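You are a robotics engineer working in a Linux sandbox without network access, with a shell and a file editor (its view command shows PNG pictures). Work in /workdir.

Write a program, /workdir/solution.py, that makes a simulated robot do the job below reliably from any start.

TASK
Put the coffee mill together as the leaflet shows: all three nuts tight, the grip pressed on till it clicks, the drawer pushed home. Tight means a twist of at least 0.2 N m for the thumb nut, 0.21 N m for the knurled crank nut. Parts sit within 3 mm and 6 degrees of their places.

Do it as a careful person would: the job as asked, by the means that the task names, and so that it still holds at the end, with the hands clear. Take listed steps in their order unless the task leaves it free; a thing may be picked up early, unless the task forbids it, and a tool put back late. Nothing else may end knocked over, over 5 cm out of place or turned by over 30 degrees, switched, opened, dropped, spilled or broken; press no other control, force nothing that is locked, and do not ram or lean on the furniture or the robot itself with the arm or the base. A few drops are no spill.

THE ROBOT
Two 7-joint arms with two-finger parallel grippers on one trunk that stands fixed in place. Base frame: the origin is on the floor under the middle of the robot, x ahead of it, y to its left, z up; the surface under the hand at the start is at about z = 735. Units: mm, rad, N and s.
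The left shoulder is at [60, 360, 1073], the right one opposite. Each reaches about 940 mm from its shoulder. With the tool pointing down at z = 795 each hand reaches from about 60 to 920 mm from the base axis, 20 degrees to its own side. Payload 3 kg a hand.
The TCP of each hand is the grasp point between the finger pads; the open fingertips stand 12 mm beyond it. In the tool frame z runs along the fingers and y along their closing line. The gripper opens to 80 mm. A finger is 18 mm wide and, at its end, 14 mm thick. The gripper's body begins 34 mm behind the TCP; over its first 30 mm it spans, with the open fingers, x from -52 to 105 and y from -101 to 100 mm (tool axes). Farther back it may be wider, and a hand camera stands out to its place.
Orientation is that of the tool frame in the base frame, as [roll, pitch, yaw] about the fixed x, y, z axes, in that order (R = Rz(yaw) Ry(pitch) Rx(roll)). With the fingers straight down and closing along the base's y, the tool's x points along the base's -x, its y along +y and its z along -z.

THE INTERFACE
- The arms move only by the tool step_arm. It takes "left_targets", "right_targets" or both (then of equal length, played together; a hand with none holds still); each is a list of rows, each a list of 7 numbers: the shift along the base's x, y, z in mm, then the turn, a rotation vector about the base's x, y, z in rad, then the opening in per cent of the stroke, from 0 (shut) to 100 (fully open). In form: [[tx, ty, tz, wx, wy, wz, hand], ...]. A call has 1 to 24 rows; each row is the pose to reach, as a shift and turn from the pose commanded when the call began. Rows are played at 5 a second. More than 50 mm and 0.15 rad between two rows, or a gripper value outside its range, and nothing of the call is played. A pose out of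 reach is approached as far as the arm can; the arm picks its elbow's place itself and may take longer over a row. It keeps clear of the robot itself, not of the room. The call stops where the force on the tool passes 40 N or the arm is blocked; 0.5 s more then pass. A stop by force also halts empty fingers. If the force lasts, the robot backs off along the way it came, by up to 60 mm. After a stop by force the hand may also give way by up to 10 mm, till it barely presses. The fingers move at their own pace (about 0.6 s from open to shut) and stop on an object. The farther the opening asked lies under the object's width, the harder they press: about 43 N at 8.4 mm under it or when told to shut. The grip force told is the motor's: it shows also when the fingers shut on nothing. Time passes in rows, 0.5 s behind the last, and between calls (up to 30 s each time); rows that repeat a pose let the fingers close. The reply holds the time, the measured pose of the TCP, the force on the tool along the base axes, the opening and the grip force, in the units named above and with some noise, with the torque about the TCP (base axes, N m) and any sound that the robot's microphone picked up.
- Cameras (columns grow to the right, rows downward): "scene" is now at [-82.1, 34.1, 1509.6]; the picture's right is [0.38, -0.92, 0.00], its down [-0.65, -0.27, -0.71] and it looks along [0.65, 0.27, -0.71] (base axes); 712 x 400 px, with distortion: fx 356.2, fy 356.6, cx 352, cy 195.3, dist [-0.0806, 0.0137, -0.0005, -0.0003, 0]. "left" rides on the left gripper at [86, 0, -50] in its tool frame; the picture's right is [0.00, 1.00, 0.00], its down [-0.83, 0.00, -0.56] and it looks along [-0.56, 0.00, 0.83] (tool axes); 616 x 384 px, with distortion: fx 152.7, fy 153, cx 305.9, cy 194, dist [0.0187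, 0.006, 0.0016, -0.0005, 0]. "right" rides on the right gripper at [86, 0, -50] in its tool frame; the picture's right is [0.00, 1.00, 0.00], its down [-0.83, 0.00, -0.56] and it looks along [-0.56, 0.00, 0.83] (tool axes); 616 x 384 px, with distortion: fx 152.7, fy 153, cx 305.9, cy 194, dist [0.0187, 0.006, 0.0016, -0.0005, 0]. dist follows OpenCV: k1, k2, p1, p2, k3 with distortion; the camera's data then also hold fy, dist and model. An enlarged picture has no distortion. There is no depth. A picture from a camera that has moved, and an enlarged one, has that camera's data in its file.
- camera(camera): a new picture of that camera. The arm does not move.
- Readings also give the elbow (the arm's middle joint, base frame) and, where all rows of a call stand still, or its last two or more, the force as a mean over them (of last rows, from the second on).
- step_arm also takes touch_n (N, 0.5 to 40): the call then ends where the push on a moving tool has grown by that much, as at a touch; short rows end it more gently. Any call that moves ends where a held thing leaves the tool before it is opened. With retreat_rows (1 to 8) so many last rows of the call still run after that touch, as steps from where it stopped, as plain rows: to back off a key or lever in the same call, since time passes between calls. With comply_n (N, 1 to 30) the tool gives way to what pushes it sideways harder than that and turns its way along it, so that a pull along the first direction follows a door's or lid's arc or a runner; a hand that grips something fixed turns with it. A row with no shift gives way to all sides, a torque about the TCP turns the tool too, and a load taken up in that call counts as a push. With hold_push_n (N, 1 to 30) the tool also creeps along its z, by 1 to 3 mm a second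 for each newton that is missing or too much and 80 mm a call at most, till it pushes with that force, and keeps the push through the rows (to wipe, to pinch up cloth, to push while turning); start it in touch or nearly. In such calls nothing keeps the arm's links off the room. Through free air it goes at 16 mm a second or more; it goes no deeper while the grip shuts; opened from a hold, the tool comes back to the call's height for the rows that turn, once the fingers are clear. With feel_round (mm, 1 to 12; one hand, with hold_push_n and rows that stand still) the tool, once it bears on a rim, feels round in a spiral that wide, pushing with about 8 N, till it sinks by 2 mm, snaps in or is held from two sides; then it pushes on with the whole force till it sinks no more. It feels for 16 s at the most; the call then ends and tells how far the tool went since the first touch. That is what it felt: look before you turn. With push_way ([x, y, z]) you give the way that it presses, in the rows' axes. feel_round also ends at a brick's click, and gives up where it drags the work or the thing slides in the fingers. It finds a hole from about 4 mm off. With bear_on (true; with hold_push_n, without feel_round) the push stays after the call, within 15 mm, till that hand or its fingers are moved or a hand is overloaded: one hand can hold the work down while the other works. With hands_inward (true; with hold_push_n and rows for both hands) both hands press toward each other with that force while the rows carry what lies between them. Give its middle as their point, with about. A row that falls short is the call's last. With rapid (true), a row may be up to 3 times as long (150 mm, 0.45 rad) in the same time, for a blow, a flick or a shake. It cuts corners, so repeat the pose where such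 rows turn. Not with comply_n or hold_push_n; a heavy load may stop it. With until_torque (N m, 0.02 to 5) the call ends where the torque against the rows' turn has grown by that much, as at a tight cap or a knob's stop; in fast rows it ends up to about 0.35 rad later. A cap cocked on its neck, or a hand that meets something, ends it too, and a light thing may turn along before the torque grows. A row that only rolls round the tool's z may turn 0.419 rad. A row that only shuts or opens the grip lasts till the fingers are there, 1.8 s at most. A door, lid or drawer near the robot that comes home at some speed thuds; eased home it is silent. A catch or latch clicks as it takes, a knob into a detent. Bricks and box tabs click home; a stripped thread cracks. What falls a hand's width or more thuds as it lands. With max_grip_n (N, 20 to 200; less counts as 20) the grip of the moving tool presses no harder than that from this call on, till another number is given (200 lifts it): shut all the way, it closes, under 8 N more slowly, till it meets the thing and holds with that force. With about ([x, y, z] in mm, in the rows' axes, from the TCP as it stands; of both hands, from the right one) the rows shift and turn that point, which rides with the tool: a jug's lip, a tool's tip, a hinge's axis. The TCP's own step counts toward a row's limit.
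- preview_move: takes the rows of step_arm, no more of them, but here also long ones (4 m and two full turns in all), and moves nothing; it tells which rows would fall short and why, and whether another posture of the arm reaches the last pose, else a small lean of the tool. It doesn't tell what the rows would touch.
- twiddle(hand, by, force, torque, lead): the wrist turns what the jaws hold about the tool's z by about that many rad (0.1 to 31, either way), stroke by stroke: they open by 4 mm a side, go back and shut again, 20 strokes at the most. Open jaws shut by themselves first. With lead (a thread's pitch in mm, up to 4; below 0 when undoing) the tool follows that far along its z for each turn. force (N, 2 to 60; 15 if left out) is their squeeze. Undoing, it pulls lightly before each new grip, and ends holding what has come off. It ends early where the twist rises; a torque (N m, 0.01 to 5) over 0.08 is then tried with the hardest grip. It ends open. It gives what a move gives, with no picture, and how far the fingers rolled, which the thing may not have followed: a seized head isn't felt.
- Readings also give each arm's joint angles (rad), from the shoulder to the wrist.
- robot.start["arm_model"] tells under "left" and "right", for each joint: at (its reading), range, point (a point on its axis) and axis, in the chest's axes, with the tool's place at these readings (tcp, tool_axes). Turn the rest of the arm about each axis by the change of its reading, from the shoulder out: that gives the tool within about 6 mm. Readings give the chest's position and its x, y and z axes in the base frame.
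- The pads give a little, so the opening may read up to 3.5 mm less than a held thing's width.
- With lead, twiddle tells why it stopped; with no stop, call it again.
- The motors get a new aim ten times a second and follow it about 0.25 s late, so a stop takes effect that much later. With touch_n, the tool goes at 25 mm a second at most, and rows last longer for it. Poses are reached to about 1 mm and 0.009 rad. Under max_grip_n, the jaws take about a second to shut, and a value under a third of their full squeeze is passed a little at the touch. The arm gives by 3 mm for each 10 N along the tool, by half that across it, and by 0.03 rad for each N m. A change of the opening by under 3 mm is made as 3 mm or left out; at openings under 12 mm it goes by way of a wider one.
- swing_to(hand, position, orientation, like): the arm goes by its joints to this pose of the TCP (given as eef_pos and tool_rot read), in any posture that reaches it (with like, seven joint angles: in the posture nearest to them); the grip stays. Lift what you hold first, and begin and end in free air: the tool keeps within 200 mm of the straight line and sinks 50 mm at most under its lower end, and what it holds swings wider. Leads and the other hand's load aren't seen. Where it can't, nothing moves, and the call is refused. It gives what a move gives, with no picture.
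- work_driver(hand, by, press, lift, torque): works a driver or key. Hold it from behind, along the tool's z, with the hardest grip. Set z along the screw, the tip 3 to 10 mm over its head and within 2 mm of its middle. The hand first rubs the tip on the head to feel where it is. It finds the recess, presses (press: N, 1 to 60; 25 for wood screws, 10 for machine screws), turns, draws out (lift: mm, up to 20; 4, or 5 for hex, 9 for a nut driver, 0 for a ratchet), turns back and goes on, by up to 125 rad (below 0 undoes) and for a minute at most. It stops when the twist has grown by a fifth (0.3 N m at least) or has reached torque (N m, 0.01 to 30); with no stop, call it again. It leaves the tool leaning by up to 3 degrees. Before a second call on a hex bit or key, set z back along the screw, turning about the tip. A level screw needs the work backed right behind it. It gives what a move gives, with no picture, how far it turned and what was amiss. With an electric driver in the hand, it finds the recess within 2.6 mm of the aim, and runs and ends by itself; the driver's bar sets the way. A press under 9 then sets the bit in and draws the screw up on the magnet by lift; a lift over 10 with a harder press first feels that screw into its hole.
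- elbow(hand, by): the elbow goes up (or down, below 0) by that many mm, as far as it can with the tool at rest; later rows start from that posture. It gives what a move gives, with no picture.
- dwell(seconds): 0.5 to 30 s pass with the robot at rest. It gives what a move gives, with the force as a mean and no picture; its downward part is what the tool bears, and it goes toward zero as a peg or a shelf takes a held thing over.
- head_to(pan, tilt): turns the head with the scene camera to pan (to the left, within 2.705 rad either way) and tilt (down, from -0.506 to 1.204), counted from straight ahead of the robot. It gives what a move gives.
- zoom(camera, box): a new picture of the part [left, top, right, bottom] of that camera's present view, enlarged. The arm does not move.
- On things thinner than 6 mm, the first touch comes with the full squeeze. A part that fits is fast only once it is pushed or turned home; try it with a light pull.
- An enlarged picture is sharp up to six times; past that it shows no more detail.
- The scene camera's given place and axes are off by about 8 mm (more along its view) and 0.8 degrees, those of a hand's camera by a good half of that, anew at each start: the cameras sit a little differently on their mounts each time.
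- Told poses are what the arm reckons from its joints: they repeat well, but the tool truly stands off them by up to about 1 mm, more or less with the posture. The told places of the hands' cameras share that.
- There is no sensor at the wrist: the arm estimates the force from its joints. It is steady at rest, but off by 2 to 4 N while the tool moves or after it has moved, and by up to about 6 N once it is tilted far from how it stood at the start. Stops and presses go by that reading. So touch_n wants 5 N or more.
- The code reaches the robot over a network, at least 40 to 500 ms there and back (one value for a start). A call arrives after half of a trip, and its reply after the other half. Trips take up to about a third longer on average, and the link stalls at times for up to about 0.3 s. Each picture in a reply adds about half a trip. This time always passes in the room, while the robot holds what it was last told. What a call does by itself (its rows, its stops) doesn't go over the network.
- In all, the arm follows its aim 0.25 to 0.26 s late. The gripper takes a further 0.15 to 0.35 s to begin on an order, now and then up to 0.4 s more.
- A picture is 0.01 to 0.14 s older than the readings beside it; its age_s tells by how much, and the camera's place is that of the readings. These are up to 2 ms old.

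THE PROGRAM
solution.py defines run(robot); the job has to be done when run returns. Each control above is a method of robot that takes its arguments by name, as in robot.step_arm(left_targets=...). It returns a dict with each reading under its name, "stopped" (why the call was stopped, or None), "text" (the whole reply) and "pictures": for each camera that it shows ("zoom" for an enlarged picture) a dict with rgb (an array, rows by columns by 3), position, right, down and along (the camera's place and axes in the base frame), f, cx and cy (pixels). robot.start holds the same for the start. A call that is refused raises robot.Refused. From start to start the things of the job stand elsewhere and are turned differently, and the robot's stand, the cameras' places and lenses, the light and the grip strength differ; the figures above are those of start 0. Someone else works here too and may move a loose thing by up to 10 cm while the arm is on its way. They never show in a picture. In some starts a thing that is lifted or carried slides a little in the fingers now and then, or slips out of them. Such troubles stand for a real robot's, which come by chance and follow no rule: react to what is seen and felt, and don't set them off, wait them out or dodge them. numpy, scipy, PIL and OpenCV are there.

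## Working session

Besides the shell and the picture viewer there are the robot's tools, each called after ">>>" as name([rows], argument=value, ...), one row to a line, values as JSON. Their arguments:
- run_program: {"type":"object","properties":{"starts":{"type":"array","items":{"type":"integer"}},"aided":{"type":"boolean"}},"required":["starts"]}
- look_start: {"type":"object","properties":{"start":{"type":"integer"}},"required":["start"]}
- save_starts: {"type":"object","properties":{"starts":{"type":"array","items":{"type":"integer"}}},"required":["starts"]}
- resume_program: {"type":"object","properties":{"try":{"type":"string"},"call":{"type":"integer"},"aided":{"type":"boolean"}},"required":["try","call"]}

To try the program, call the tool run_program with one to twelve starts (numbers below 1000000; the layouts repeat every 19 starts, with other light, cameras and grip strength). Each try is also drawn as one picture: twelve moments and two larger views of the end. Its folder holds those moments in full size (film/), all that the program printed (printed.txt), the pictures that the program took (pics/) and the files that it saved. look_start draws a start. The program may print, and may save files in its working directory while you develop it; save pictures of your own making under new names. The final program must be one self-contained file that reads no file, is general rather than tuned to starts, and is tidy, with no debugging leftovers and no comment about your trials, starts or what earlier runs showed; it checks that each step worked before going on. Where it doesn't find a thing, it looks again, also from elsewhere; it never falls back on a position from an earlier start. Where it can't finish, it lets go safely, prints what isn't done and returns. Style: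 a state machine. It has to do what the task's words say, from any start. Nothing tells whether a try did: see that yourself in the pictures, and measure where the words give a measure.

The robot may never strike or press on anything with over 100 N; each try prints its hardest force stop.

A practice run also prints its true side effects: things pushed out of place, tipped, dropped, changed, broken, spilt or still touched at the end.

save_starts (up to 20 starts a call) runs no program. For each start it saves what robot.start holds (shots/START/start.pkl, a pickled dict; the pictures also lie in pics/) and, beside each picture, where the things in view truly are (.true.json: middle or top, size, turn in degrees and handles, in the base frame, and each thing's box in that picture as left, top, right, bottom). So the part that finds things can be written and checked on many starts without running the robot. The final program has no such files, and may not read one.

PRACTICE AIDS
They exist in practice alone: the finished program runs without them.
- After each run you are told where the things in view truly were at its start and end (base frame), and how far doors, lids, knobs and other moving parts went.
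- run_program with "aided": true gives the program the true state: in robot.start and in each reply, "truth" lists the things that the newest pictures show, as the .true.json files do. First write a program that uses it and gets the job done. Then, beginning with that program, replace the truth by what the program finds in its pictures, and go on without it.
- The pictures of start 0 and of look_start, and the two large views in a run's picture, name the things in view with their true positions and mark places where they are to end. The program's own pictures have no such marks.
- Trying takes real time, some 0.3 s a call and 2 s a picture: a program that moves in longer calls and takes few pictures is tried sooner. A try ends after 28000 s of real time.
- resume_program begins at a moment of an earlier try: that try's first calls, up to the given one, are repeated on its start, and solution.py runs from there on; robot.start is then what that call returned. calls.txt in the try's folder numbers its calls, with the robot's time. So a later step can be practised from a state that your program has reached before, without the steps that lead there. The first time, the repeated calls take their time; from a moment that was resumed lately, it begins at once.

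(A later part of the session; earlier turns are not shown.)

>>> run_program(starts=[45,27,28,29,30,31,32,33,34,35,36,37], aided=true)

```text
start 45: the program ran to its end; ended at 1705 s after 823 calls; force stops 0; side effects: none; picture: runs/041_start45/film.png
truly, at the start (base frame, mm): coffee mill case middle [626.0, 369.0, 808.0], turned 5.0 degrees; ring burr middle [582.0, 848.0, 748.0], turned -116.0 degrees; burr spindle middle [675.0, 582.0, 804.0], turned -123.0 degrees; brass mill hopper middle [539.0, 672.0, 757.0], turned 14.0 degrees; bearing bridge middle [430.0, 696.0, 740.0], turned 113.0 degrees; mill crank middle [443.0, 137.0, 748.0], turned 84.0 degrees; wooden mill drawer middle [794.0, 136.0, 754.0], turned -54.0 degrees; thumb nut middle [786.0, 331.0, 742.0], turned 143.0 degrees; thumb nut middle [510.0, 230.0, 742.0], turned -20.0 degrees; knurled crank nut middle [536.0, 104.0, 745.0], turned -125.0 degrees; crank grip middle [553.0, 45.0, 752.0], turned -4.0 degrees; table up button middle [345.0, -10.0, 692.0], slid to -0.0 (shut 0.0, open 2.0); spindle block middle [675.0, 582.0, 742.0], turned -123.0 degrees; table down button middle [345.0, -53.0, 692.0], slid to -0.0 (shut 0.0, open 2.0)
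truly, at the end (base frame, mm): coffee mill case middle [623.0, 370.0, 808.0], turned 5.0 degrees; ring burr middle [623.0, 370.0, 814.0], turned -175.0 degrees; burr spindle middle [623.0, 369.0, 852.0], turned 174.0 degrees; brass mill hopper middle [622.0, 369.0, 837.0], turned 18.0 degrees; bearing bridge middle [622.0, 369.0, 866.0], turned -175.0 degrees; mill crank middle [663.0, 374.0, 904.0], turned 6.0 degrees; wooden mill drawer middle [625.0, 348.0, 766.0], turned 5.0 degrees; thumb nut middle [563.0, 364.0, 878.0], turned -106.0 degrees; thumb nut middle [683.0, 375.0, 878.0], turned 4.0 degrees; knurled crank nut middle [623.0, 369.0, 913.0], turned -94.0 degrees; crank grip middle [705.0, 378.0, 917.0], turned 31.0 degrees
truly, parts that move: table up button slides from 0 (shut) to 2 (open) mm: -0 at the start, -0 to -0 on the way, -0 at the end; table down button slides from 0 (shut) to 2 (open) mm: -0 at the start, -0 to -0 on the way, -0 at the end; sit-stand table top slides from 0 (shut) to 400 (open) mm: -0 at the start, -0 to -0 on the way, -0 at the end
The mill is put together.

start 27: the program ran to its end; ended at 1317 s after 589 calls; force stops 1, the hardest at 40 N; side effects: none; picture: runs/041_start27/film.png
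truly, at the start (base frame, mm): coffee mill case middle [483.0, 439.0, 808.0], turned 2.0 degrees; ring burr middle [442.0, 641.0, 748.0], turned 166.0 degrees; burr spindle middle [554.0, 575.0, 804.0], turned -64.0 degrees; brass mill hopper middle [699.0, 640.0, 757.0], turned -15.0 degrees; bearing bridge middle [461.0, 805.0, 740.0], turned -30.0 degrees; mill crank middle [456.0, 57.0, 748.0], turned 82.0 degrees; wooden mill drawer middle [709.0, 310.0, 754.0], turned 43.0 degrees; thumb nut middle [705.0, 477.0, 742.0], turned -146.0 degrees; thumb nut middle [520.0, 88.0, 742.0], turned -140.0 degrees; knurled crank nut middle [419.0, 186.0, 745.0], turned -142.0 degrees; crank grip middle [530.0, -54.0, 752.0], turned 2.0 degrees; spindle block middle [554.0, 575.0, 742.0], turned -64.0 degrees; table up button middle [345.0, -10.0, 692.0], slid to -0.0 (shut 0.0, open 2.0); table down button middle [345.0, -53.0, 692.0], slid to -0.0 (shut 0.0, open 2.0)
truly, at the end (base frame, mm): coffee mill case middle [484.0, 439.0, 808.0], turned 2.0 degrees; ring burr middle [483.0, 439.0, 814.0], turned -178.0 degrees; burr spindle middle [484.0, 438.0, 852.0], turned -99.0 degrees; brass mill hopper middle [484.0, 439.0, 837.0], turned -77.0 degrees; bearing bridge middle [483.0, 438.0, 866.0], turned 2.0 degrees; mill crank middle [524.0, 441.0, 904.0], turned 3.0 degrees; wooden mill drawer middle [484.0, 417.0, 766.0], turned 2.0 degrees; thumb nut middle [424.0, 437.0, 878.0], turned -145.0 degrees; thumb nut middle [544.0, 441.0, 878.0], turned -146.0 degrees; knurled crank nut middle [485.0, 438.0, 913.0], turned -106.0 degrees; crank grip middle [566.0, 443.0, 916.0], turned 50.0 degrees
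truly, parts that move: table up button slides from 0 (shut) to 2 (open) mm: -0 at the start, -0 to -0 on the way, -0 at the end; table down button slides from 0 (shut) to 2 (open) mm: -0 at the start, -0 to -0 on the way, -0 at the end; sit-stand table top slides from 0 (shut) to 400 (open) mm: -0 at the start, -0 to -0 on the way, -0 at the end
The mill is put together.

start 28: the program ran to its end; ended at 1384 s after 592 calls; force stops 0; side effects: none; picture: runs/041_start28/film.png
truly, at the start (base frame, mm): coffee mill case middle [587.0, 388.0, 808.0], turned 32.0 degrees; ring burr middle [575.0, 611.0, 748.0], turned -98.0 degrees; burr spindle middle [662.0, 551.0, 804.0], turned -98.0 degrees; brass mill hopper middle [761.0, 693.0, 757.0], turned 100.0 degrees; bearing bridge middle [506.0, 715.0, 740.0], turned 84.0 degrees; mill crank middle [497.0, 123.0, 748.0], turned -111.0 degrees; wooden mill drawer middle [689.0, 198.0, 754.0], turned -74.0 degrees; thumb nut middle [720.0, 84.0, 742.0], turned -4.0 degrees; thumb nut middle [850.0, 170.0, 742.0], turned -147.0 degrees; knurled crank nut middle [699.0, 1.0, 745.0], turned 120.0 degrees; crank grip middle [665.0, -105.0, 752.0], turned -107.0 degrees; spindle block middle [662.0, 551.0, 742.0], turned -98.0 degrees; table up button middle [395.0, -60.0, 692.0], slid to -0.0 (shut 0.0, open 2.0); table down button middle [395.0, -103.0, 692.0], slid to -0.0 (shut 0.0, open 2.0)
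truly, at the end (base frame, mm): coffee mill case middle [586.0, 388.0, 808.0], turned 33.0 degrees; ring burr middle [586.0, 388.0, 814.0], turned -147.0 degrees; burr spindle middle [587.0, 388.0, 852.0], turned -153.0 degrees; brass mill hopper middle [586.0, 388.0, 837.0], turned 100.0 degrees; bearing bridge middle [586.0, 388.0, 866.0], turned -148.0 degrees; mill crank middle [622.0, 409.0, 903.0], turned 31.0 degrees; wooden mill drawer middle [598.0, 370.0, 766.0], turned 33.0 degrees; thumb nut middle [536.0, 356.0, 878.0], turned 20.0 degrees; thumb nut middle [637.0, 421.0, 878.0], turned 54.0 degrees; knurled crank nut middle [588.0, 389.0, 913.0], turned -106.0 degrees; crank grip middle [659.0, 431.0, 915.0], turned -74.0 degrees
truly, parts that move: table up button slides from 0 (shut) to 2 (open) mm: -0 at the start, -0 to -0 on the way, -0 at the end; table down button slides from 0 (shut) to 2 (open) mm: -0 at the start, -0 to -0 on the way, -0 at the end; sit-stand table top slides from 0 (shut) to 400 (open) mm: -0 at the start, -0 to -0 on the way, -0 at the end
The mill is put together.

start 29: the program ran to its end; ended at 1475 s after 590 calls; force stops 0; side effects: none; picture: runs/041_start29/film.png
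truly, at the start (base frame, mm): coffee mill case middle [698.0, 341.0, 808.0], turned -167.0 degrees; ring burr middle [555.0, 325.0, 748.0], turned 19.0 degrees; burr spindle middle [761.0, 544.0, 804.0], turned -115.0 degrees; brass mill hopper middle [691.0, 667.0, 757.0], turned 69.0 degrees; bearing bridge middle [544.0, 493.0, 740.0], turned 61.0 degrees; mill crank middle [576.0, -12.0, 748.0], turned -86.0 degrees; wooden mill drawer middle [734.0, 178.0, 754.0], turned 66.0 degrees; thumb nut middle [598.0, 153.0, 742.0], turned 16.0 degrees; thumb nut middle [802.0, 38.0, 742.0], turned -73.0 degrees; knurled crank nut middle [544.0, 75.0, 745.0], turned 7.0 degrees; crank grip middle [610.0, 222.0, 752.0], turned -43.0 degrees; table up button middle [445.0, -60.0, 692.0], slid to -0.0 (shut 0.0, open 2.0); table down button middle [445.0, -103.0, 692.0], slid to -0.0 (shut 0.0, open 2.0)
truly, at the end (base frame, mm): coffee mill case middle [698.0, 341.0, 808.0], turned -167.0 degrees; ring burr middle [699.0, 342.0, 814.0], turned 13.0 degrees; burr spindle middle [698.0, 342.0, 852.0], turned -177.0 degrees; brass mill hopper middle [699.0, 342.0, 837.0], turned 178.0 degrees; bearing bridge middle [699.0, 342.0, 866.0], turned -167.0 degrees; mill crank middle [659.0, 333.0, 904.0], turned -168.0 degrees; wooden mill drawer middle [694.0, 363.0, 766.0], turned -167.0 degrees; thumb nut middle [757.0, 355.0, 878.0], turned 91.0 degrees; thumb nut middle [640.0, 327.0, 878.0], turned -174.0 degrees; knurled crank nut middle [698.0, 342.0, 913.0], turned -92.0 degrees; crank grip middle [618.0, 324.0, 917.0], turned 179.0 degrees
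truly, parts that move: table up button slides from 0 (shut) to 2 (open) mm: -0 at the start, -0 to -0 on the way, -0 at the end; table down button slides from 0 (shut) to 2 (open) mm: -0 at the start, -0 to -0 on the way, -0 at the end; sit-stand table top slides from 0 (shut) to 400 (open) mm: -0 at the start, -0 to -0 on the way, -0 at the end
The mill is put together.

start 30: the program ran to its end; ended at 1668 s after 344 calls; force stops 0; side effects: none; picture: runs/041_start30/film.png
truly, at the start (base frame, mm): coffee mill case middle [524.0, 401.0, 808.0], turned 176.0 degrees; ring burr middle [561.0, 647.0, 748.0], turned -58.0 degrees; burr spindle middle [581.0, 528.0, 804.0], turned -93.0 degrees; brass mill hopper middle [730.0, 454.0, 757.0], turned -11.0 degrees; bearing bridge middle [460.0, 674.0, 740.0], turned -83.0 degrees; mill crank middle [629.0, 287.0, 748.0], turned 3.0 degrees; wooden mill drawer middle [726.0, -96.0, 754.0], turned 35.0 degrees; thumb nut middle [638.0, 184.0, 742.0], turned -81.0 degrees; thumb nut middle [456.0, 142.0, 742.0], turned 102.0 degrees; knurled crank nut middle [693.0, 148.0, 745.0], turned -164.0 degrees; crank grip middle [696.0, 340.0, 752.0], turned 69.0 degrees; spindle block middle [581.0, 528.0, 742.0], turned -93.0 degrees; table up button middle [395.0, -60.0, 692.0], slid to -0.0 (shut 0.0, open 2.0); table down button middle [395.0, -103.0, 692.0], slid to -0.0 (shut 0.0, open 2.0)
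truly, at the end (base frame, mm): coffee mill case middle [524.0, 401.0, 808.0], turned 176.0 degrees; ring burr middle [524.0, 401.0, 814.0], turned -4.0 degrees; burr spindle middle [524.0, 401.0, 852.0], turned -101.0 degrees; brass mill hopper middle [646.0, 367.0, 769.0], turned -80.0 degrees; bearing bridge middle [460.0, 674.0, 740.0], turned -83.0 degrees; mill crank middle [710.0, 234.0, 748.0], turned 6.0 degrees; wooden mill drawer middle [726.0, -96.0, 754.0], turned 35.0 degrees; thumb nut middle [638.0, 183.0, 742.0], turned -82.0 degrees; thumb nut middle [456.0, 142.0, 742.0], turned 102.0 degrees; knurled crank nut middle [693.0, 148.0, 745.0], turned -164.0 degrees; crank grip middle [679.0, 320.0, 752.0], turned 59.0 degrees
truly, parts that move: table up button slides from 0 (shut) to 2 (open) mm: -0 at the start, -0 to -0 on the way, -0 at the end; table down button slides from 0 (shut) to 2 (open) mm: -0 at the start, -0 to -0 on the way, -0 at the end; sit-stand table top slides from 0 (shut) to 400 (open) mm: -0 at the start, -0 to -0 on the way, -0 at the end
Not done: hopper, bridge, thumb1, thumb2, crank, knurled, grip, drawer

start 31: the program ran to its end; ended at 1248 s after 345 calls; force stops 0; side effects: none; picture: runs/041_start31/film.png
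truly, at the start (base frame, mm): coffee mill case middle [642.0, 372.0, 808.0], turned -39.0 degrees; ring burr middle [466.0, 427.0, 748.0], turned 26.0 degrees; burr spindle middle [565.0, 532.0, 804.0], turned -90.0 degrees; brass mill hopper middle [683.0, 698.0, 757.0], turned 73.0 degrees; bearing bridge middle [493.0, 704.0, 740.0], turned 134.0 degrees; mill crank middle [503.0, 116.0, 748.0], turned 149.0 degrees; wooden mill drawer middle [721.0, 132.0, 754.0], turned 106.0 degrees; thumb nut middle [500.0, 9.0, 742.0], turned 15.0 degrees; thumb nut middle [483.0, -81.0, 742.0], turned 148.0 degrees; knurled crank nut middle [565.0, 207.0, 745.0], turned -123.0 degrees; crank grip middle [593.0, 86.0, 752.0], turned -61.0 degrees; table up button middle [395.0, -60.0, 692.0], slid to -0.0 (shut 0.0, open 2.0); table down button middle [395.0, -103.0, 692.0], slid to -0.0 (shut 0.0, open 2.0); spindle block middle [565.0, 532.0, 742.0], turned -90.0 degrees
truly, at the end (base frame, mm): coffee mill case middle [642.0, 372.0, 808.0], turned -39.0 degrees; ring burr middle [641.0, 372.0, 814.0], turned -40.0 degrees; burr spindle middle [642.0, 373.0, 852.0], turned -129.0 degrees; brass mill hopper middle [682.0, -21.0, 769.0], turned -67.0 degrees; bearing bridge middle [493.0, 704.0, 740.0], turned 134.0 degrees; mill crank middle [503.0, 116.0, 748.0], turned 149.0 degrees; wooden mill drawer middle [721.0, 132.0, 754.0], turned 106.0 degrees; thumb nut middle [500.0, 9.0, 742.0], turned 15.0 degrees; thumb nut middle [483.0, -81.0, 742.0], turned 148.0 degrees; knurled crank nut middle [565.0, 207.0, 745.0], turned -123.0 degrees; crank grip middle [593.0, 86.0, 752.0], turned -61.0 degrees
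truly, parts that move: table up button slides from 0 (shut) to 2 (open) mm: -0 at the start, -0 to -0 on the way, -0 at the end; table down button slides from 0 (shut) to 2 (open) mm: -0 at the start, -0 to -0 on the way, -0 at the end; sit-stand table top slides from 0 (shut) to 400 (open) mm: -0 at the start, -0 to -0 on the way, -0 at the end
Not done: hopper, bridge, thumb1, thumb2, crank, knurled, grip, drawer

start 32: the program ran to its end; ended at 1106 s after 238 calls; force stops 0; side effects: cmill ring on the floor; picture: runs/041_start32/film.png
truly, at the start (base frame, mm): coffee mill case middle [618.0, 496.0, 808.0], turned -87.0 degrees; ring burr middle [494.0, 522.0, 748.0], turned -89.0 degrees; burr spindle middle [595.0, 732.0, 804.0], turned -88.0 degrees; brass mill hopper middle [479.0, 829.0, 757.0], turned 2.0 degrees; bearing bridge middle [482.0, 693.0, 740.0], turned 91.0 degrees; mill crank middle [643.0, 343.0, 748.0], turned 60.0 degrees; wooden mill drawer middle [591.0, 118.0, 754.0], turned -166.0 degrees; thumb nut middle [580.0, 635.0, 742.0], turned 73.0 degrees; thumb nut middle [396.0, 50.0, 742.0], turned 7.0 degrees; knurled crank nut middle [472.0, 282.0, 745.0], turned -27.0 degrees; crank grip middle [426.0, 455.0, 752.0], turned 43.0 degrees; table up button middle [345.0, 90.0, 692.0], slid to -0.0 (shut 0.0, open 2.0); table down button middle [345.0, 47.0, 692.0], slid to -0.0 (shut 0.0, open 2.0); spindle block middle [595.0, 732.0, 742.0], turned -88.0 degrees
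truly, at the end (base frame, mm): coffee mill case middle [618.0, 496.0, 808.0], turned -87.0 degrees; ring burr middle [1329.0, -73.0, 13.0], turned -55.0 degrees; burr spindle middle [595.0, 732.0, 804.0], turned -88.0 degrees; brass mill hopper middle [479.0, 829.0, 757.0], turned 2.0 degrees; bearing bridge middle [482.0, 693.0, 740.0], turned 91.0 degrees; mill crank middle [643.0, 343.0, 748.0], turned 60.0 degrees; wooden mill drawer middle [591.0, 118.0, 754.0], turned -166.0 degrees; thumb nut middle [580.0, 635.0, 742.0], turned 73.0 degrees; thumb nut middle [396.0, 50.0, 742.0], turned 7.0 degrees; knurled crank nut middle [472.0, 282.0, 745.0], turned -27.0 degrees; crank grip middle [426.0, 455.0, 752.0], turned 43.0 degrees
truly, parts that move: table up button slides from 0 (shut) to 2 (open) mm: -0 at the start, -0 to -0 on the way, -0 at the end; table down button slides from 0 (shut) to 2 (open) mm: -0 at the start, -0 to -0 on the way, -0 at the end; sit-stand table top slides from 0 (shut) to 400 (open) mm: -0 at the start, -0 to -0 on the way, -0 at the end
Not done: ring, spindle, hopper, bridge, thumb1, thumb2, crank, knurled, grip, drawer

start 33: the program ran to its end; ended at 1039 s after 360 calls; force stops 0; side effects: none; picture: runs/041_start33/film.png
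truly, at the start (base frame, mm): coffee mill case middle [615.0, 409.0, 808.0], turned -2.0 degrees; ring burr middle [499.0, 634.0, 748.0], turned -20.0 degrees; burr spindle middle [637.0, 546.0, 804.0], turned -86.0 degrees; brass mill hopper middle [633.0, 706.0, 757.0], turned -125.0 degrees; bearing bridge middle [458.0, 813.0, 740.0], turned 143.0 degrees; mill crank middle [533.0, 267.0, 748.0], turned -136.0 degrees; wooden mill drawer middle [523.0, -43.0, 754.0], turned -77.0 degrees; thumb nut middle [732.0, 339.0, 742.0], turned -42.0 degrees; thumb nut middle [711.0, 257.0, 742.0], turned -38.0 degrees; knurled crank nut middle [466.0, 98.0, 745.0], turned 119.0 degrees; crank grip middle [640.0, 240.0, 752.0], turned 3.0 degrees; table up button middle [345.0, -10.0, 692.0], slid to -0.0 (shut 0.0, open 2.0); table down button middle [345.0, -53.0, 692.0], slid to -0.0 (shut 0.0, open 2.0); spindle block middle [637.0, 546.0, 742.0], turned -86.0 degrees
truly, at the end (base frame, mm): coffee mill case middle [609.0, 411.0, 808.0], turned 0.0 degrees; ring burr middle [609.0, 411.0, 814.0], turned 1.0 degrees; burr spindle middle [609.0, 411.0, 852.0], turned -89.0 degrees; brass mill hopper middle [609.0, 411.0, 837.0], turned 177.0 degrees; bearing bridge middle [609.0, 411.0, 866.0], turned -180.0 degrees; mill crank middle [533.0, 267.0, 748.0], turned -136.0 degrees; wooden mill drawer middle [523.0, -43.0, 754.0], turned -77.0 degrees; thumb nut middle [563.0, 103.0, 742.0], turned -36.0 degrees; thumb nut middle [549.0, 411.0, 878.0], turned -65.0 degrees; knurled crank nut middle [466.0, 98.0, 745.0], turned 119.0 degrees; crank grip middle [640.0, 240.0, 752.0], turned 3.0 degrees
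truly, parts that move: table up button slides from 0 (shut) to 2 (open) mm: -0 at the start, -0 to -0 on the way, -0 at the end; table down button slides from 0 (shut) to 2 (open) mm: -0 at the start, -0 to -0 on the way, -0 at the end; sit-stand table top slides from 0 (shut) to 400 (open) mm: -0 at the start, -0 to -0 on the way, -0 at the end
Not done: thumb2, crank, knurled, grip, drawer

start 34: the program ran to its end; ended at 1805 s after 753 calls; force stops 0; side effects: none; picture: runs/041_start34/film.png
truly, at the start (base frame, mm): coffee mill case middle [668.0, 395.0, 808.0], turned -177.0 degrees; ring burr middle [679.0, 266.0, 748.0], turned 179.0 degrees; burr spindle middle [578.0, 525.0, 804.0], turned -100.0 degrees; brass mill hopper middle [501.0, 712.0, 757.0], turned 153.0 degrees; bearing bridge middle [492.0, 462.0, 740.0], turned 98.0 degrees; mill crank middle [632.0, 30.0, 748.0], turned -121.0 degrees; wooden mill drawer middle [495.0, 148.0, 754.0], turned -12.0 degrees; thumb nut middle [709.0, 206.0, 742.0], turned -49.0 degrees; thumb nut middle [482.0, 290.0, 742.0], turned 22.0 degrees; knurled crank nut middle [821.0, -23.0, 745.0], turned 74.0 degrees; crank grip middle [660.0, -82.0, 752.0], turned 55.0 degrees; table up button middle [395.0, -60.0, 692.0], slid to -0.0 (shut 0.0, open 2.0); table down button middle [395.0, -103.0, 692.0], slid to -0.0 (shut 0.0, open 2.0); spindle block middle [578.0, 525.0, 742.0], turned -100.0 degrees
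truly, at the end (base frame, mm): coffee mill case middle [668.0, 394.0, 808.0], turned -177.0 degrees; ring burr middle [668.0, 395.0, 814.0], turned 3.0 degrees; burr spindle middle [667.0, 393.0, 852.0], turned -97.0 degrees; brass mill hopper middle [667.0, 395.0, 837.0], turned 140.0 degrees; bearing bridge middle [667.0, 394.0, 866.0], turned -176.0 degrees; mill crank middle [626.0, 391.0, 904.0], turned -177.0 degrees; wooden mill drawer middle [667.0, 416.0, 766.0], turned -177.0 degrees; thumb nut middle [608.0, 391.0, 878.0], turned -44.0 degrees; thumb nut middle [728.0, 397.0, 878.0], turned 30.0 degrees; knurled crank nut middle [666.0, 393.0, 913.0], turned -67.0 degrees; crank grip middle [584.0, 389.0, 915.0], turned 91.0 degrees
truly, parts that move: table up button slides from 0 (shut) to 2 (open) mm: -0 at the start, -0 to -0 on the way, -0 at the end; table down button slides from 0 (shut) to 2 (open) mm: -0 at the start, -0 to -0 on the way, -0 at the end; sit-stand table top slides from 0 (shut) to 400 (open) mm: -0 at the start, -0 to -0 on the way, -0 at the end
The mill is put together.

start 35: the program ran to its end; ended at 1250 s after 570 calls; force stops 0; side effects: none; picture: runs/041_start35/film.png
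truly, at the start (base frame, mm): coffee mill case middle [675.0, 484.0, 808.0], turned -88.0 degrees; ring burr middle [509.0, 727.0, 748.0], turned 104.0 degrees; burr spindle middle [613.0, 642.0, 804.0], turned -99.0 degrees; brass mill hopper middle [565.0, 825.0, 757.0], turned -95.0 degrees; bearing bridge middle [508.0, 499.0, 740.0], turned -41.0 degrees; mill crank middle [489.0, 188.0, 748.0], turned -111.0 degrees; wooden mill drawer middle [613.0, 190.0, 754.0], turned -102.0 degrees; thumb nut middle [532.0, 334.0, 742.0], turned 90.0 degrees; thumb nut middle [642.0, 324.0, 742.0], turned 178.0 degrees; knurled crank nut middle [809.0, 420.0, 745.0], turned 96.0 degrees; crank grip middle [583.0, -28.0, 752.0], turned -14.0 degrees; spindle block middle [613.0, 642.0, 742.0], turned -99.0 degrees; table up button middle [395.0, 40.0, 692.0], slid to -0.0 (shut 0.0, open 2.0); table down button middle [395.0, -3.0, 692.0], slid to -0.0 (shut 0.0, open 2.0)
truly, at the end (base frame, mm): coffee mill case middle [654.0, 453.0, 808.0], turned -89.0 degrees; ring burr middle [654.0, 453.0, 814.0], turned 91.0 degrees; burr spindle middle [653.0, 453.0, 852.0], turned -98.0 degrees; brass mill hopper middle [655.0, 452.0, 837.0], turned 117.0 degrees; bearing bridge middle [654.0, 453.0, 866.0], turned -89.0 degrees; mill crank middle [654.0, 413.0, 904.0], turned -89.0 degrees; wooden mill drawer middle [632.0, 452.0, 766.0], turned -89.0 degrees; thumb nut middle [655.0, 393.0, 878.0], turned 112.0 degrees; thumb nut middle [653.0, 513.0, 878.0], turned 78.0 degrees; knurled crank nut middle [653.0, 452.0, 913.0], turned 65.0 degrees; crank grip middle [655.0, 370.0, 916.0], turned 16.0 degrees
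truly, parts that move: table up button slides from 0 (shut) to 2 (open) mm: -0 at the start, -0 to -0 on the way, -0 at the end; table down button slides from 0 (shut) to 2 (open) mm: -0 at the start, -0 to -0 on the way, -0 at the end; sit-stand table top slides from 0 (shut) to 400 (open) mm: -0 at the start, -0 to -0 on the way, -0 at the end
The mill is put together.

start 36: the program ran to its end; ended at 1317 s after 535 calls; force stops 0; side effects: none; picture: runs/041_start36/film.png
truly, at the start (base frame, mm): coffee mill case middle [666.0, -118.0, 808.0], turned -16.0 degrees; ring burr middle [514.0, -172.0, 748.0], turned -110.0 degrees; burr spindle middle [715.0, -340.0, 804.0], turned -55.0 degrees; brass mill hopper middle [570.0, -474.0, 757.0], turned -72.0 degrees; bearing bridge middle [538.0, 18.0, 740.0], turned -179.0 degrees; mill crank middle [742.0, -488.0, 748.0], turned -94.0 degrees; wooden mill drawer middle [820.0, -593.0, 754.0], turned 174.0 degrees; thumb nut middle [611.0, -782.0, 742.0], turned -98.0 degrees; thumb nut middle [613.0, -385.0, 742.0], turned -44.0 degrees; knurled crank nut middle [491.0, -612.0, 745.0], turned 81.0 degrees; crank grip middle [565.0, -648.0, 752.0], turned -158.0 degrees; spindle block middle [715.0, -340.0, 742.0], turned -55.0 degrees
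truly, at the end (base frame, mm): coffee mill case middle [666.0, -118.0, 808.0], turned -16.0 degrees; ring burr middle [667.0, -118.0, 814.0], turned -16.0 degrees; burr spindle middle [667.0, -119.0, 852.0], turned -25.0 degrees; brass mill hopper middle [667.0, -119.0, 837.0], turned -14.0 degrees; bearing bridge middle [666.0, -119.0, 866.0], turned 164.0 degrees; mill crank middle [706.0, -130.0, 904.0], turned -16.0 degrees; wooden mill drawer middle [660.0, -140.0, 766.0], turned -16.0 degrees; thumb nut middle [608.0, -102.0, 878.0], turned -79.0 degrees; thumb nut middle [724.0, -135.0, 878.0], turned -58.0 degrees; knurled crank nut middle [668.0, -119.0, 913.0], turned 6.0 degrees; crank grip middle [747.0, -142.0, 915.0], turned -110.0 degrees
truly, parts that move: sit-stand table top slides from 0 (shut) to 400 (open) mm: -0 at the start, -0 to -0 on the way, -0 at the end; table up button slides from 0 (shut) to 2 (open) mm: -0 at the start, -0 to -0 on the way, -0 at the end; table down button slides from 0 (shut) to 2 (open) mm: -0 at the start, -0 to -0 on the way, -0 at the end
The mill is put together.

start 37: the program ran to its end; ended at 1326 s after 637 calls; force stops 0; side effects: none; picture: runs/041_start37/film.png
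truly, at the start (base frame, mm): coffee mill case middle [756.0, 196.0, 808.0], turned -25.0 degrees; ring burr middle [764.0, 384.0, 748.0], turned -11.0 degrees; burr spindle middle [549.0, 479.0, 804.0], turned -112.0 degrees; brass mill hopper middle [660.0, 611.0, 757.0], turned -71.0 degrees; bearing bridge middle [520.0, 614.0, 740.0], turned 96.0 degrees; mill crank middle [710.0, 2.0, 748.0], turned -40.0 degrees; wooden mill drawer middle [507.0, 276.0, 754.0], turned -152.0 degrees; thumb nut middle [445.0, 101.0, 742.0], turned 123.0 degrees; thumb nut middle [622.0, 267.0, 742.0], turned -63.0 degrees; knurled crank nut middle [532.0, 1.0, 745.0], turned 168.0 degrees; crank grip middle [518.0, -95.0, 752.0], turned -21.0 degrees; spindle block middle [549.0, 479.0, 742.0], turned -112.0 degrees; table up button middle [395.0, -60.0, 692.0], slid to -0.0 (shut 0.0, open 2.0); table down button middle [395.0, -103.0, 692.0], slid to -0.0 (shut 0.0, open 2.0)
truly, at the end (base frame, mm): coffee mill case middle [756.0, 195.0, 808.0], turned -25.0 degrees; ring burr middle [756.0, 195.0, 814.0], turned -25.0 degrees; burr spindle middle [756.0, 194.0, 852.0], turned -126.0 degrees; brass mill hopper middle [756.0, 194.0, 837.0], turned -83.0 degrees; bearing bridge middle [756.0, 194.0, 866.0], turned 155.0 degrees; mill crank middle [792.0, 176.0, 904.0], turned -27.0 degrees; wooden mill drawer middle [746.0, 175.0, 766.0], turned -25.0 degrees; thumb nut middle [810.0, 169.0, 878.0], turned 143.0 degrees; thumb nut middle [701.0, 220.0, 878.0], turned -103.0 degrees; knurled crank nut middle [757.0, 194.0, 913.0], turned 48.0 degrees; crank grip middle [830.0, 157.0, 916.0], turned 5.0 degrees
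truly, parts that move: table up button slides from 0 (shut) to 2 (open) mm: -0 at the start, -0 to -0 on the way, -0 at the end; table down button slides from 0 (shut) to 2 (open) mm: -0 at the start, -0 to -0 on the way, -0 at the end; sit-stand table top slides from 0 (shut) to 400 (open) mm: -0 at the start, -0 to -0 on the way, -0 at the end
The mill is put together.
```

```bash
cd /workdir; for n in 30 31 32 33; do echo == $n; grep "heard\|CONFIRM\|SPOT\|>>> PLAN\|on_shove\|on_relay\|^[a-z]*: \|out of reach" runs/041_start$n/log.txt | sed -e 's/ \+/ /g' -e 's/tilt \[ \?-\?0\. \+-\?0\. \?\]//' -e 's/the commanded pose is now the measured one//' | cut -c1-150 | uniq | head -42; done
```

```text
== 30
>>> PLAN ring 4.5 left True [ 0. 0. 21.] yaw 135.00 
>>> PLAN spindle 0.0 left True [ 0. 0. 90.] yaw -120.00 
>>> PLAN hopper 4.0 left True [-21.3 36.89 44.5 ] yaw 24.83 tilt [-20.88 27.43]
 ! 108 step_arm ['heard: thud', 'stopped in row 5 (left hand): the held thing left the tool; ']
fit: the left arm did not arrive (stopped in row 5 (left hand): the held thing left the tool; )
 SPOT 115 hopper [704.12 446.13] TRUE [([716.0, 452.0, 757.0], -28.0, 0)]
 CONFIRM [120] hopper 0.75 lean 0 [716. 452. 757.]
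 SPOTTED True [716.46 451.62 734.89] yaw -0.15 tilt [ 0.02 -0.05] [716.44 451.61 757.39]
>>> PLAN hopper 4.0 left True [-21.3 36.89 44.5 ] yaw 24.83 tilt [-20.88 27.43]
fit: the left arm did not arrive (stopped in row 3 (left hand): the held thing left the tool; )
 SPOT 138 hopper [713.83 451.34] TRUE [([662.0, 454.0, 769.0], -86.0, 66)]
 CONFIRM [143] hopper 0.70 lean 66 [663. 454. 769.]
 SPOTTED True [682.08 447.52 759.75] yaw 161.59 tilt [ 0.03 65.69] [662.62 454. 769.02]
>>> on_shove hopper t 288.1 w None call 143
 SPOT 154 hopper [672.89 415.38] TRUE [([658.0, 419.0, 769.0], -94.0, 66)]
 CONFIRM [160] hopper 0.62 lean 65 [658. 418. 769.]
 SPOTTED True [678.54 416.57 759.92] yaw 175.84 tilt [-0.15 65.36] [658.14 418.01 769.3 ]
>>> on_shove hopper t 392.2 w None call 160
 SPOT 171 hopper [658.2 378.22] TRUE [([662.0, 382.0, 769.0], -93.0, 66)]
 CONFIRM [177] hopper 0.58 lean 65 [662. 381. 769.]
 SPOTTED True [681.71 388.07 759.2 ] yaw -161.20 tilt [-0.12 65.15] [662.39 381.45 768.65]
>>> on_shove hopper t 497.7 w None call 177
 SPOT 187 hopper [643.32 347.18] TRUE [([646.0, 367.0, 769.0], -80.0, 66)]
 CONFIRM [192] hopper 0.79 lean 65 [647. 366. 769.]
 SPOTTED True [664.19 376.9 759.67] yaw -147.14 tilt [ 0.25 65.5 ] [646.95 365.86 769.01]
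>>> on_shove hopper t 592.8 w None call 192
 SPOT 202 grip [680.36 307.81] TRUE [([679.0, 320.0, 752.0], 59.0, 0)]
 CONFIRM [209] grip 0.71 lean 0 [680. 320. 752.]
 SPOTTED True [680.13 319.7 734.6 ] yaw -0.01 tilt [ 0. -0.01] [680.13 319.7 751.7 ]
>>> on_shove hopper t 667.0 w None call 209
 SPOT 220 crank [741.2 220.7] TRUE [([710.0, 234.0, 748.0], 6.0, 0)]
 CONFIRM [225] crank 0.66 lean 0 [711. 233. 748.]
 SPOTTED True [671.77 228.86 734.48] yaw 5.90 tilt [-0.03 0.04] [711.22 232.95 747.95]
>>> on_shove hopper t 756.2 w None call 225
shove: the hopper is out of reach
 SPOT 230 hopper [646.95 365.86] TRUE [([646.0, 367.0, 769.0], -80.0, 66)]
 CONFIRM [235] hopper 0.73 lean 65 [647. 366. 769.]
 SPOTTED True [664.17 376.89 759.49] yaw -147.21 tilt [-0.14 65.33] [647.01 365.78 768.88]
>>> on_shove hopper t 835.6 w None call 235
shove: the hopper is out of reach
 SPOT 240 hopper [647.01 365.78] TRUE [([646.0, 367.0, 769.0], -80.0, 66)]
 CONFIRM [246] hopper 0.63 lean 66 [647. 366. 769.]
== 31
>>> PLAN ring 4.3 left True [ 0. 0. 21.] yaw -45.00 
>>> PLAN ring 4.4 left True [ 0. 0. 21.] yaw 135.00 
>>> PLAN spindle 0.0 left True [ 0. 0. 90.] yaw -15.00 
>>> PLAN hopper 4.1 left True [-36.89 21.3 44.5 ] yaw 54.83 tilt [-20.88 27.43]
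 ! 83 step_arm ['heard: thud', 'stopped in row 9 (left hand): the held thing left the tool; ']
fit: the left arm did not arrive (stopped in row 9 (left hand): the held thing left the tool; )
 SPOT 90 hopper [662.37 525.64] TRUE [([649.0, 712.0, 757.0], -24.0, 180)]
 CONFIRM [95] hopper 0.68 lean 178 [647. 713. 756.]
 SPOTTED True [647.79 712.72 778.42] yaw -150.73 tilt [ 45.48 172.6 ] [647.21 712.58 755.92]
>>> PLAN hopper 2.0 left False [0. 0. 4.] yaw -29.33 tilt [ -1.27 -132.7 ]
>>> on_relay hopper t 232.4 w 56.7 call 105
 SPOT 118 hopper [667.26 -15.61] TRUE [([660.0, -9.0, 769.0], 53.0, 66)]
 CONFIRM [123] hopper 0.73 lean 66 [659. -7. 768.]
 SPOTTED True [639.49 -2.37 758.91] yaw -14.13 tilt [ 0.09 65.81] [659.39 -7.4 768.13]
>>> PLAN hopper 9.0 right False [-11.03 -41.15 44.5 ] yaw 159.83 tilt [-20.88 27.43]
>>> on_relay hopper t 354.0 w 3.6 call 136
 SPOT 150 hopper [682. -21.65] TRUE [([682.0, -21.0, 769.0], -67.0, 66)]
 ! 156 step_arm ['right hand out of reach, approached as far as the arm can: row 5 (row 5: joint 1 at its end (1 is at the shoulder); short by 35.0 mm
search: the right arm did not arrive (it fell short)
 SPOT 166 hopper [682. -21.65] TRUE [([682.0, -21.0, 769.0], -67.0, 66)]
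 ! 172 step_arm ['right hand out of reach, approached as far as the arm can: row 5 (row 5: joint 1 at its end (1 is at the shoulder); short by 31.0 mm
search: the right arm did not arrive (it fell short)
 SPOT 181 hopper [682. -21.65] TRUE [([682.0, -21.0, 769.0], -67.0, 66)]
 ! 187 step_arm ['right hand out of reach, approached as far as the arm can: row 5 (row 5: joint 1 at its end (1 is at the shoulder); short by 26.0 mm
search: the right arm did not arrive (it fell short)
 SPOT 196 hopper [682. -21.65] TRUE [([682.0, -21.0, 769.0], -67.0, 66)]
 ! 202 step_arm ['right hand out of reach, approached as far as the arm can: row 5 (row 5: joint 1 at its end (1 is at the shoulder); short by 28.0 mm
search: the right arm did not arrive (it fell short)
 SPOT 212 hopper [682. -21.65] TRUE [([682.0, -21.0, 769.0], -67.0, 66)]
 ! 218 step_arm ['right hand out of reach, approached as far as the arm can: row 5 (row 5: joint 1 at its end (1 is at the shoulder); short by 30.0 mm
search: the right arm did not arrive (it fell short)
 SPOT 228 hopper [682. -21.65] TRUE [([682.0, -21.0, 769.0], -67.0, 66)]
 ! 234 step_arm ['right hand out of reach, approached as far as the arm can: row 5 (row 5: joint 1 at its end (1 is at the shoulder); short by 39.0 mm
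search: the right arm did not arrive (it fell short)
 SPOT 244 hopper [682. -21.65] TRUE [([682.0, -21.0, 769.0], -67.0, 66)]
 ! 250 step_arm ['right hand out of reach, approached as far as the arm can: row 5 (row 5: joint 1 at its end (1 is at the shoulder); short by 25.0 mm
search: the right arm did not arrive (it fell short)
 SPOT 259 hopper [682. -21.65] TRUE [([682.0, -21.0, 769.0], -67.0, 66)]
 ! 265 step_arm ['right hand out of reach, approached as far as the arm can: row 5 (row 5: joint 1 at its end (1 is at the shoulder); short by 27.0 mm
search: the right arm did not arrive (it fell short)
 SPOT 274 hopper [682. -21.65] TRUE [([682.0, -21.0, 769.0], -67.0, 66)]
 ! 280 step_arm ['right hand out of reach, approached as far as the arm can: row 5 (row 5: joint 1 at its end (1 is at the shoulder); short by 27.0 mm
== 32
>>> PLAN ring 4.5 left False [ 0. 0. 27.] yaw -90.00 
>>> PLAN ring 4.5 left False [ 0. 0. 27.] yaw 90.00 
>>> on_relay ring t 65.7 w 40.3 call 40
>>> PLAN ring 4.4 left True [ 0. 0. 21.] yaw 45.00 
 ! 57 step_arm ['heard: thud', 'stopped in row 5 (left hand): the held thing left the tool; ']
fit: the left arm did not arrive (stopped in row 5 (left hand): the held thing left the tool; )
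 SPOT 64 ring [557.74 -22.32] TRUE [([554.0, -47.0, 748.0], -128.0, 0)]
 CONFIRM [69] ring 0.66 lean 0 [555. -46. 749.]
 SPOTTED True [554.9 -45.79 735.18] yaw 51.51 tilt [0.01 0.02] [554.91 -45.79 748.68]
>>> PLAN ring 4.3 left True [ 0. 0. 21.] yaw -135.00 
 ! 80 step_arm ['heard: thud', 'stopped in row 7 (left hand): the held thing left the tool; ']
fit: the left arm did not arrive (stopped in row 7 (left hand): the held thing left the tool; )
 ! 81 step_arm ['heard: thud, thud']
 SPOT 87 ring [567.28 62.24] TRUE [([1329.0, -73.0, 13.0], -55.0, 0)]
 SPOTTED False [567.35 62.23 908.74] yaw 59.39 tilt [-0.26 -0.09] [567.28 62.24 922.24]
 SPOT 101 ring [567.28 62.24] TRUE [([1329.0, -73.0, 13.0], -55.0, 0)]
 CONFIRM [109] ring -0.01 lean 67 [553. 105. 766.]
 CONFIRM [117] ring -0.04 lean 108 [532. 131. 775.]
 SPOTTED False [567.35 62.23 908.74] yaw 59.39 tilt [-0.26 -0.09] [567.28 62.24 922.24]
 SPOT 122 ring [567.28 62.24] TRUE [([1329.0, -73.0, 13.0], -55.0, 0)]
 SPOTTED False [567.35 62.23 908.74] yaw 59.39 tilt [-0.26 -0.09] [567.28 62.24 922.24]
 SPOT 136 ring [617.75 496.17] TRUE [([1329.0, -73.0, 13.0], -55.0, 0)]
 SPOTTED False [567.35 62.23 908.74] yaw 59.39 tilt [-0.26 -0.09] [567.28 62.24 922.24]
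 SPOT 150 ring [617.75 496.17] TRUE [([1329.0, -73.0, 13.0], -55.0, 0)]
 SPOTTED False [567.35 62.23 908.74] yaw 59.39 tilt [-0.26 -0.09] [567.28 62.24 922.24]
 SPOT 164 ring [593.6 7.76] TRUE [([1329.0, -73.0, 13.0], -55.0, 0)]
 CONFIRM [171] ring -0.04 lean 113 [557. 94. 770.]
 SPOTTED False [567.35 62.23 908.74] yaw 59.39 tilt [-0.26 -0.09] [567.28 62.24 922.24]
 SPOT 179 ring [593.6 254.26] TRUE [([1329.0, -73.0, 13.0], -55.0, 0)]
 SPOTTED False [567.35 62.23 908.74] yaw 59.39 tilt [-0.26 -0.09] [567.28 62.24 922.24]
 SPOT 193 ring [593.6 500.76] TRUE [([1329.0, -73.0, 13.0], -55.0, 0)]
 CONFIRM [200] ring 0.16 lean 86 [642. 564. 758.]
 SPOTTED False [567.35 62.23 908.74] yaw 59.39 tilt [-0.26 -0.09] [567.28 62.24 922.24]
 SPOT 212 ring [593.6 747.26] TRUE [([1329.0, -73.0, 13.0], -55.0, 0)]
 SPOTTED False [567.35 62.23 908.74] yaw 59.39 tilt [-0.26 -0.09] [567.28 62.24 922.24]
 SPOT 226 ring [593.6 993.76] TRUE [([1329.0, -73.0, 13.0], -55.0, 0)]
 SPOTTED False [567.35 62.23 908.74] yaw 59.39 tilt [-0.26 -0.09] [567.28 62.24 922.24]
search: the ring is not to be found
== 33
>>> PLAN ring 4.5 left True [ 0. 0. 21.] yaw -135.00 
>>> PLAN spindle 0.0 left True [ 0. 0. 90.] yaw -30.00 
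>>> PLAN hopper 4.1 left True [-36.89 21.3 44.5 ] yaw 54.83 tilt [-20.88 27.43]
>>> PLAN bridge 3.7 left True [ 0. 0. 15.] yaw 180.00 
fetch: the bridge is not where it was
 SPOT 104 bridge [458. 813.22] TRUE [([465.0, 728.0, 740.0], 142.0, 0)]
 CONFIRM [109] bridge 0.87 lean 0 [466. 728. 739.]
 SPOTTED True [465.78 728.04 734. ] yaw 142.38 tilt [0.02 0.01] [465.78 728.04 739.2 ]
>>> PLAN bridge 3.8 left True [ 0. 0. 15.] yaw 180.00 
>>> PLAN thumb1 1.7 left True [ 0. 0. 16.] yaw -30.00 
fetch: the thumb is not where it was
 SPOT 140 thumb1 [711.4 257.53] TRUE [([732.0, 339.0, 742.0], -42.0, 0), ([711.0, 257.0, 742.0], -38.0, 0)]
 CONFIRM [145] thumb 0.59 lean 0 [711. 256. 743.]
 SPOTTED True [710.73 256.24 735.25] yaw -0.00 tilt [-0.02 0.01] [710.73 256.24 742.75]
>>> PLAN thumb1 1.5 left True [ 0. 0. 16.] yaw -30.00 
>>> PLAN thumb2 8.7 left False [ 0. 0. 16.] yaw 15.00 tilt [ 0. 25.78]
>>> on_relay thumb2 t 555.5 w 26.0 call 202
>>> PLAN thumb2 1.7 left True [ 0. 0. 16.] yaw -45.00 
fit: the left arm did not arrive (stopped in row 4 (left hand): the held thing left the tool; )
 SPOT 228 thumb2 [526.35 161.44] TRUE [([563.0, 191.0, 742.0], -23.0, 180), ([549.0, 411.0, 878.0], -65.0, 0)]
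 CONFIRM [233] thumb 0.46 lean 0 [563. 190. 738.]
 SPOTTED True [562.62 189.94 730.41] yaw -0.21 tilt [-0.21 -0.27] [562.59 189.96 737.91]
>>> on_shove thumb2 t 628.2 w None call 233
 SPOT 243 thumb2 [563.4 90.09] TRUE [([563.0, 103.0, 742.0], -36.0, 180), ([549.0, 411.0, 878.0], -65.0, 0)]
 CONFIRM [248] thumb 0.47 lean 1 [563. 102. 738.]
 SPOTTED True [562.67 102.18 730.23] yaw 0.37 tilt [ 0.47 -0.38] [562.62 102.12 737.73]
>>> on_shove thumb2 t 691.4 w None call 248
shove: the thumb is out of reach
 SPOT 253 thumb2 [562.62 102.12] TRUE [([563.0, 103.0, 742.0], -36.0, 180), ([549.0, 411.0, 878.0], -65.0, 0)]
 CONFIRM [258] thumb 0.54 lean 0 [563. 102. 738.]
 SPOTTED True [562.62 101.85 730.86] yaw 0.42 tilt [-0.22 -0.07] [562.61 101.88 738.36]
>>> on_shove thumb2 t 724.0 w None call 258
shove: the thumb is out of reach
 SPOT 263 thumb2 [562.61 101.88] TRUE [([563.0, 103.0, 742.0], -36.0, 180), ([549.0, 411.0, 878.0], -65.0, 0)]
 CONFIRM [268] thumb 0.46 lean 1 [563. 103. 739.]
 SPOTTED True [562.61 102.69 731.05] yaw 0.15 tilt [ 1.01 -0.32] [562.57 102.56 738.55]
>>> on_shove thumb2 t 755.3 w None call 268
shove: the thumb is out of reach
 SPOT 273 thumb2 [562.57 102.56] TRUE [([563.0, 103.0, 742.0], -36.0, 180), ([549.0, 411.0, 878.0], -65.0, 0)]
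 CONFIRM [278] thumb 0.55 lean 0 [562. 103. 738.]
 SPOTTED True [562.44 102.51 730.91] yaw 0.23 tilt [0.01 0.2 ] [562.47 102.51 738.41]
>>> on_shove thumb2 t 787.3 w None call 278
```

```bash
cd /workdir && for n in 45 27 28 29 34 35 36 37; do echo == $n; grep "thud\|CONFIRM\|on_shove\|on_relay\|^[a-z]*: \|out of reach\|passed its" runs/041_start$n/log.txt | sed -e 's/ \+/ /g' -e 's/the commanded pose is now the measured one//' | cut -c1-140 | uniq | head -22; done
```

```text
== 45
fit: the ring does not go onto its seat
>>> on_relay ring t 405.4 w 41.9 call 281
>>> on_relay crank t 1037.5 w 13.5 call 486
fasten: the grip is not in its seat
== 27
 ! 84 step_arm ['stopped in row 1 (left hand): the force on the tool passed its limit at 40 N (the readings are from after the stop); ']
>>> on_relay crank t 707.8 w 13.1 call 267
== 28
fetch: the hopper has left the fingers
 CONFIRM [90] hopper 0.88 lean 0 [757. 694. 758.]
fit: the left arm did not arrive (stopped in row 4 (left hand): the held thing left the tool; )
 CONFIRM [114] hopper 0.88 lean 0 [727. 747. 758.]
>>> on_relay thumb2 t 571.3 w 25.6 call 226
>>> on_relay drawer t 1303.7 w 57.5 call 549
== 29
>>> on_relay thumb2 t 520.3 w 25.8 call 204
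== 34
>>> on_relay ring t 62.3 w 41.8 call 38
 ! 39 step_arm ['heard: thud', 'stopped in row 5 (left hand): the held thing left the tool; ']
relay: the left arm did not arrive (stopped in row 5 (left hand): the held thing left the tool; )
 CONFIRM [51] ring 0.64 lean 0 [680. 269. 749.]
fetch: the left arm did not arrive (stopped in row 3 (left hand): the held thing left the tool; )
 CONFIRM [73] ring 0.65 lean 0 [683. 268. 749.]
>>> on_relay ring t 213.6 w 40.3 call 83
>>> on_relay bridge t 348.9 w 21.7 call 165
fetch: the bridge lies awry in the fingers
>>> on_relay bridge t 375.2 w 0.0 call 182
relay: the bridge has left the fingers
 CONFIRM [196] bridge 0.81 lean 0 [ 543. -127. 740.]
fetch: the bridge is not where it was
 CONFIRM [213] bridge 0.74 lean 0 [ 595. -173. 739.]
fit: the left arm did not arrive (stopped in row 3 (left hand): the held thing left the tool; )
 CONFIRM [236] bridge 0.81 lean 0 [ 581. -170. 739.]
>>> on_relay knurled t 1063.3 w 28.9 call 389
 ! 694 step_arm ['heard: thud', 'stopped in row 8 (left hand): the held thing left the tool; ']
fit: the left arm did not arrive (stopped in row 8 (left hand): the held thing left the tool; )
 CONFIRM [712] drawer 0.68 lean 0 [476. 189. 754.]
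== 35
fetch: the grip is not where it was
 CONFIRM [492] grip 0.67 lean 0 [661. -7. 751.]
== 36
== 37
```

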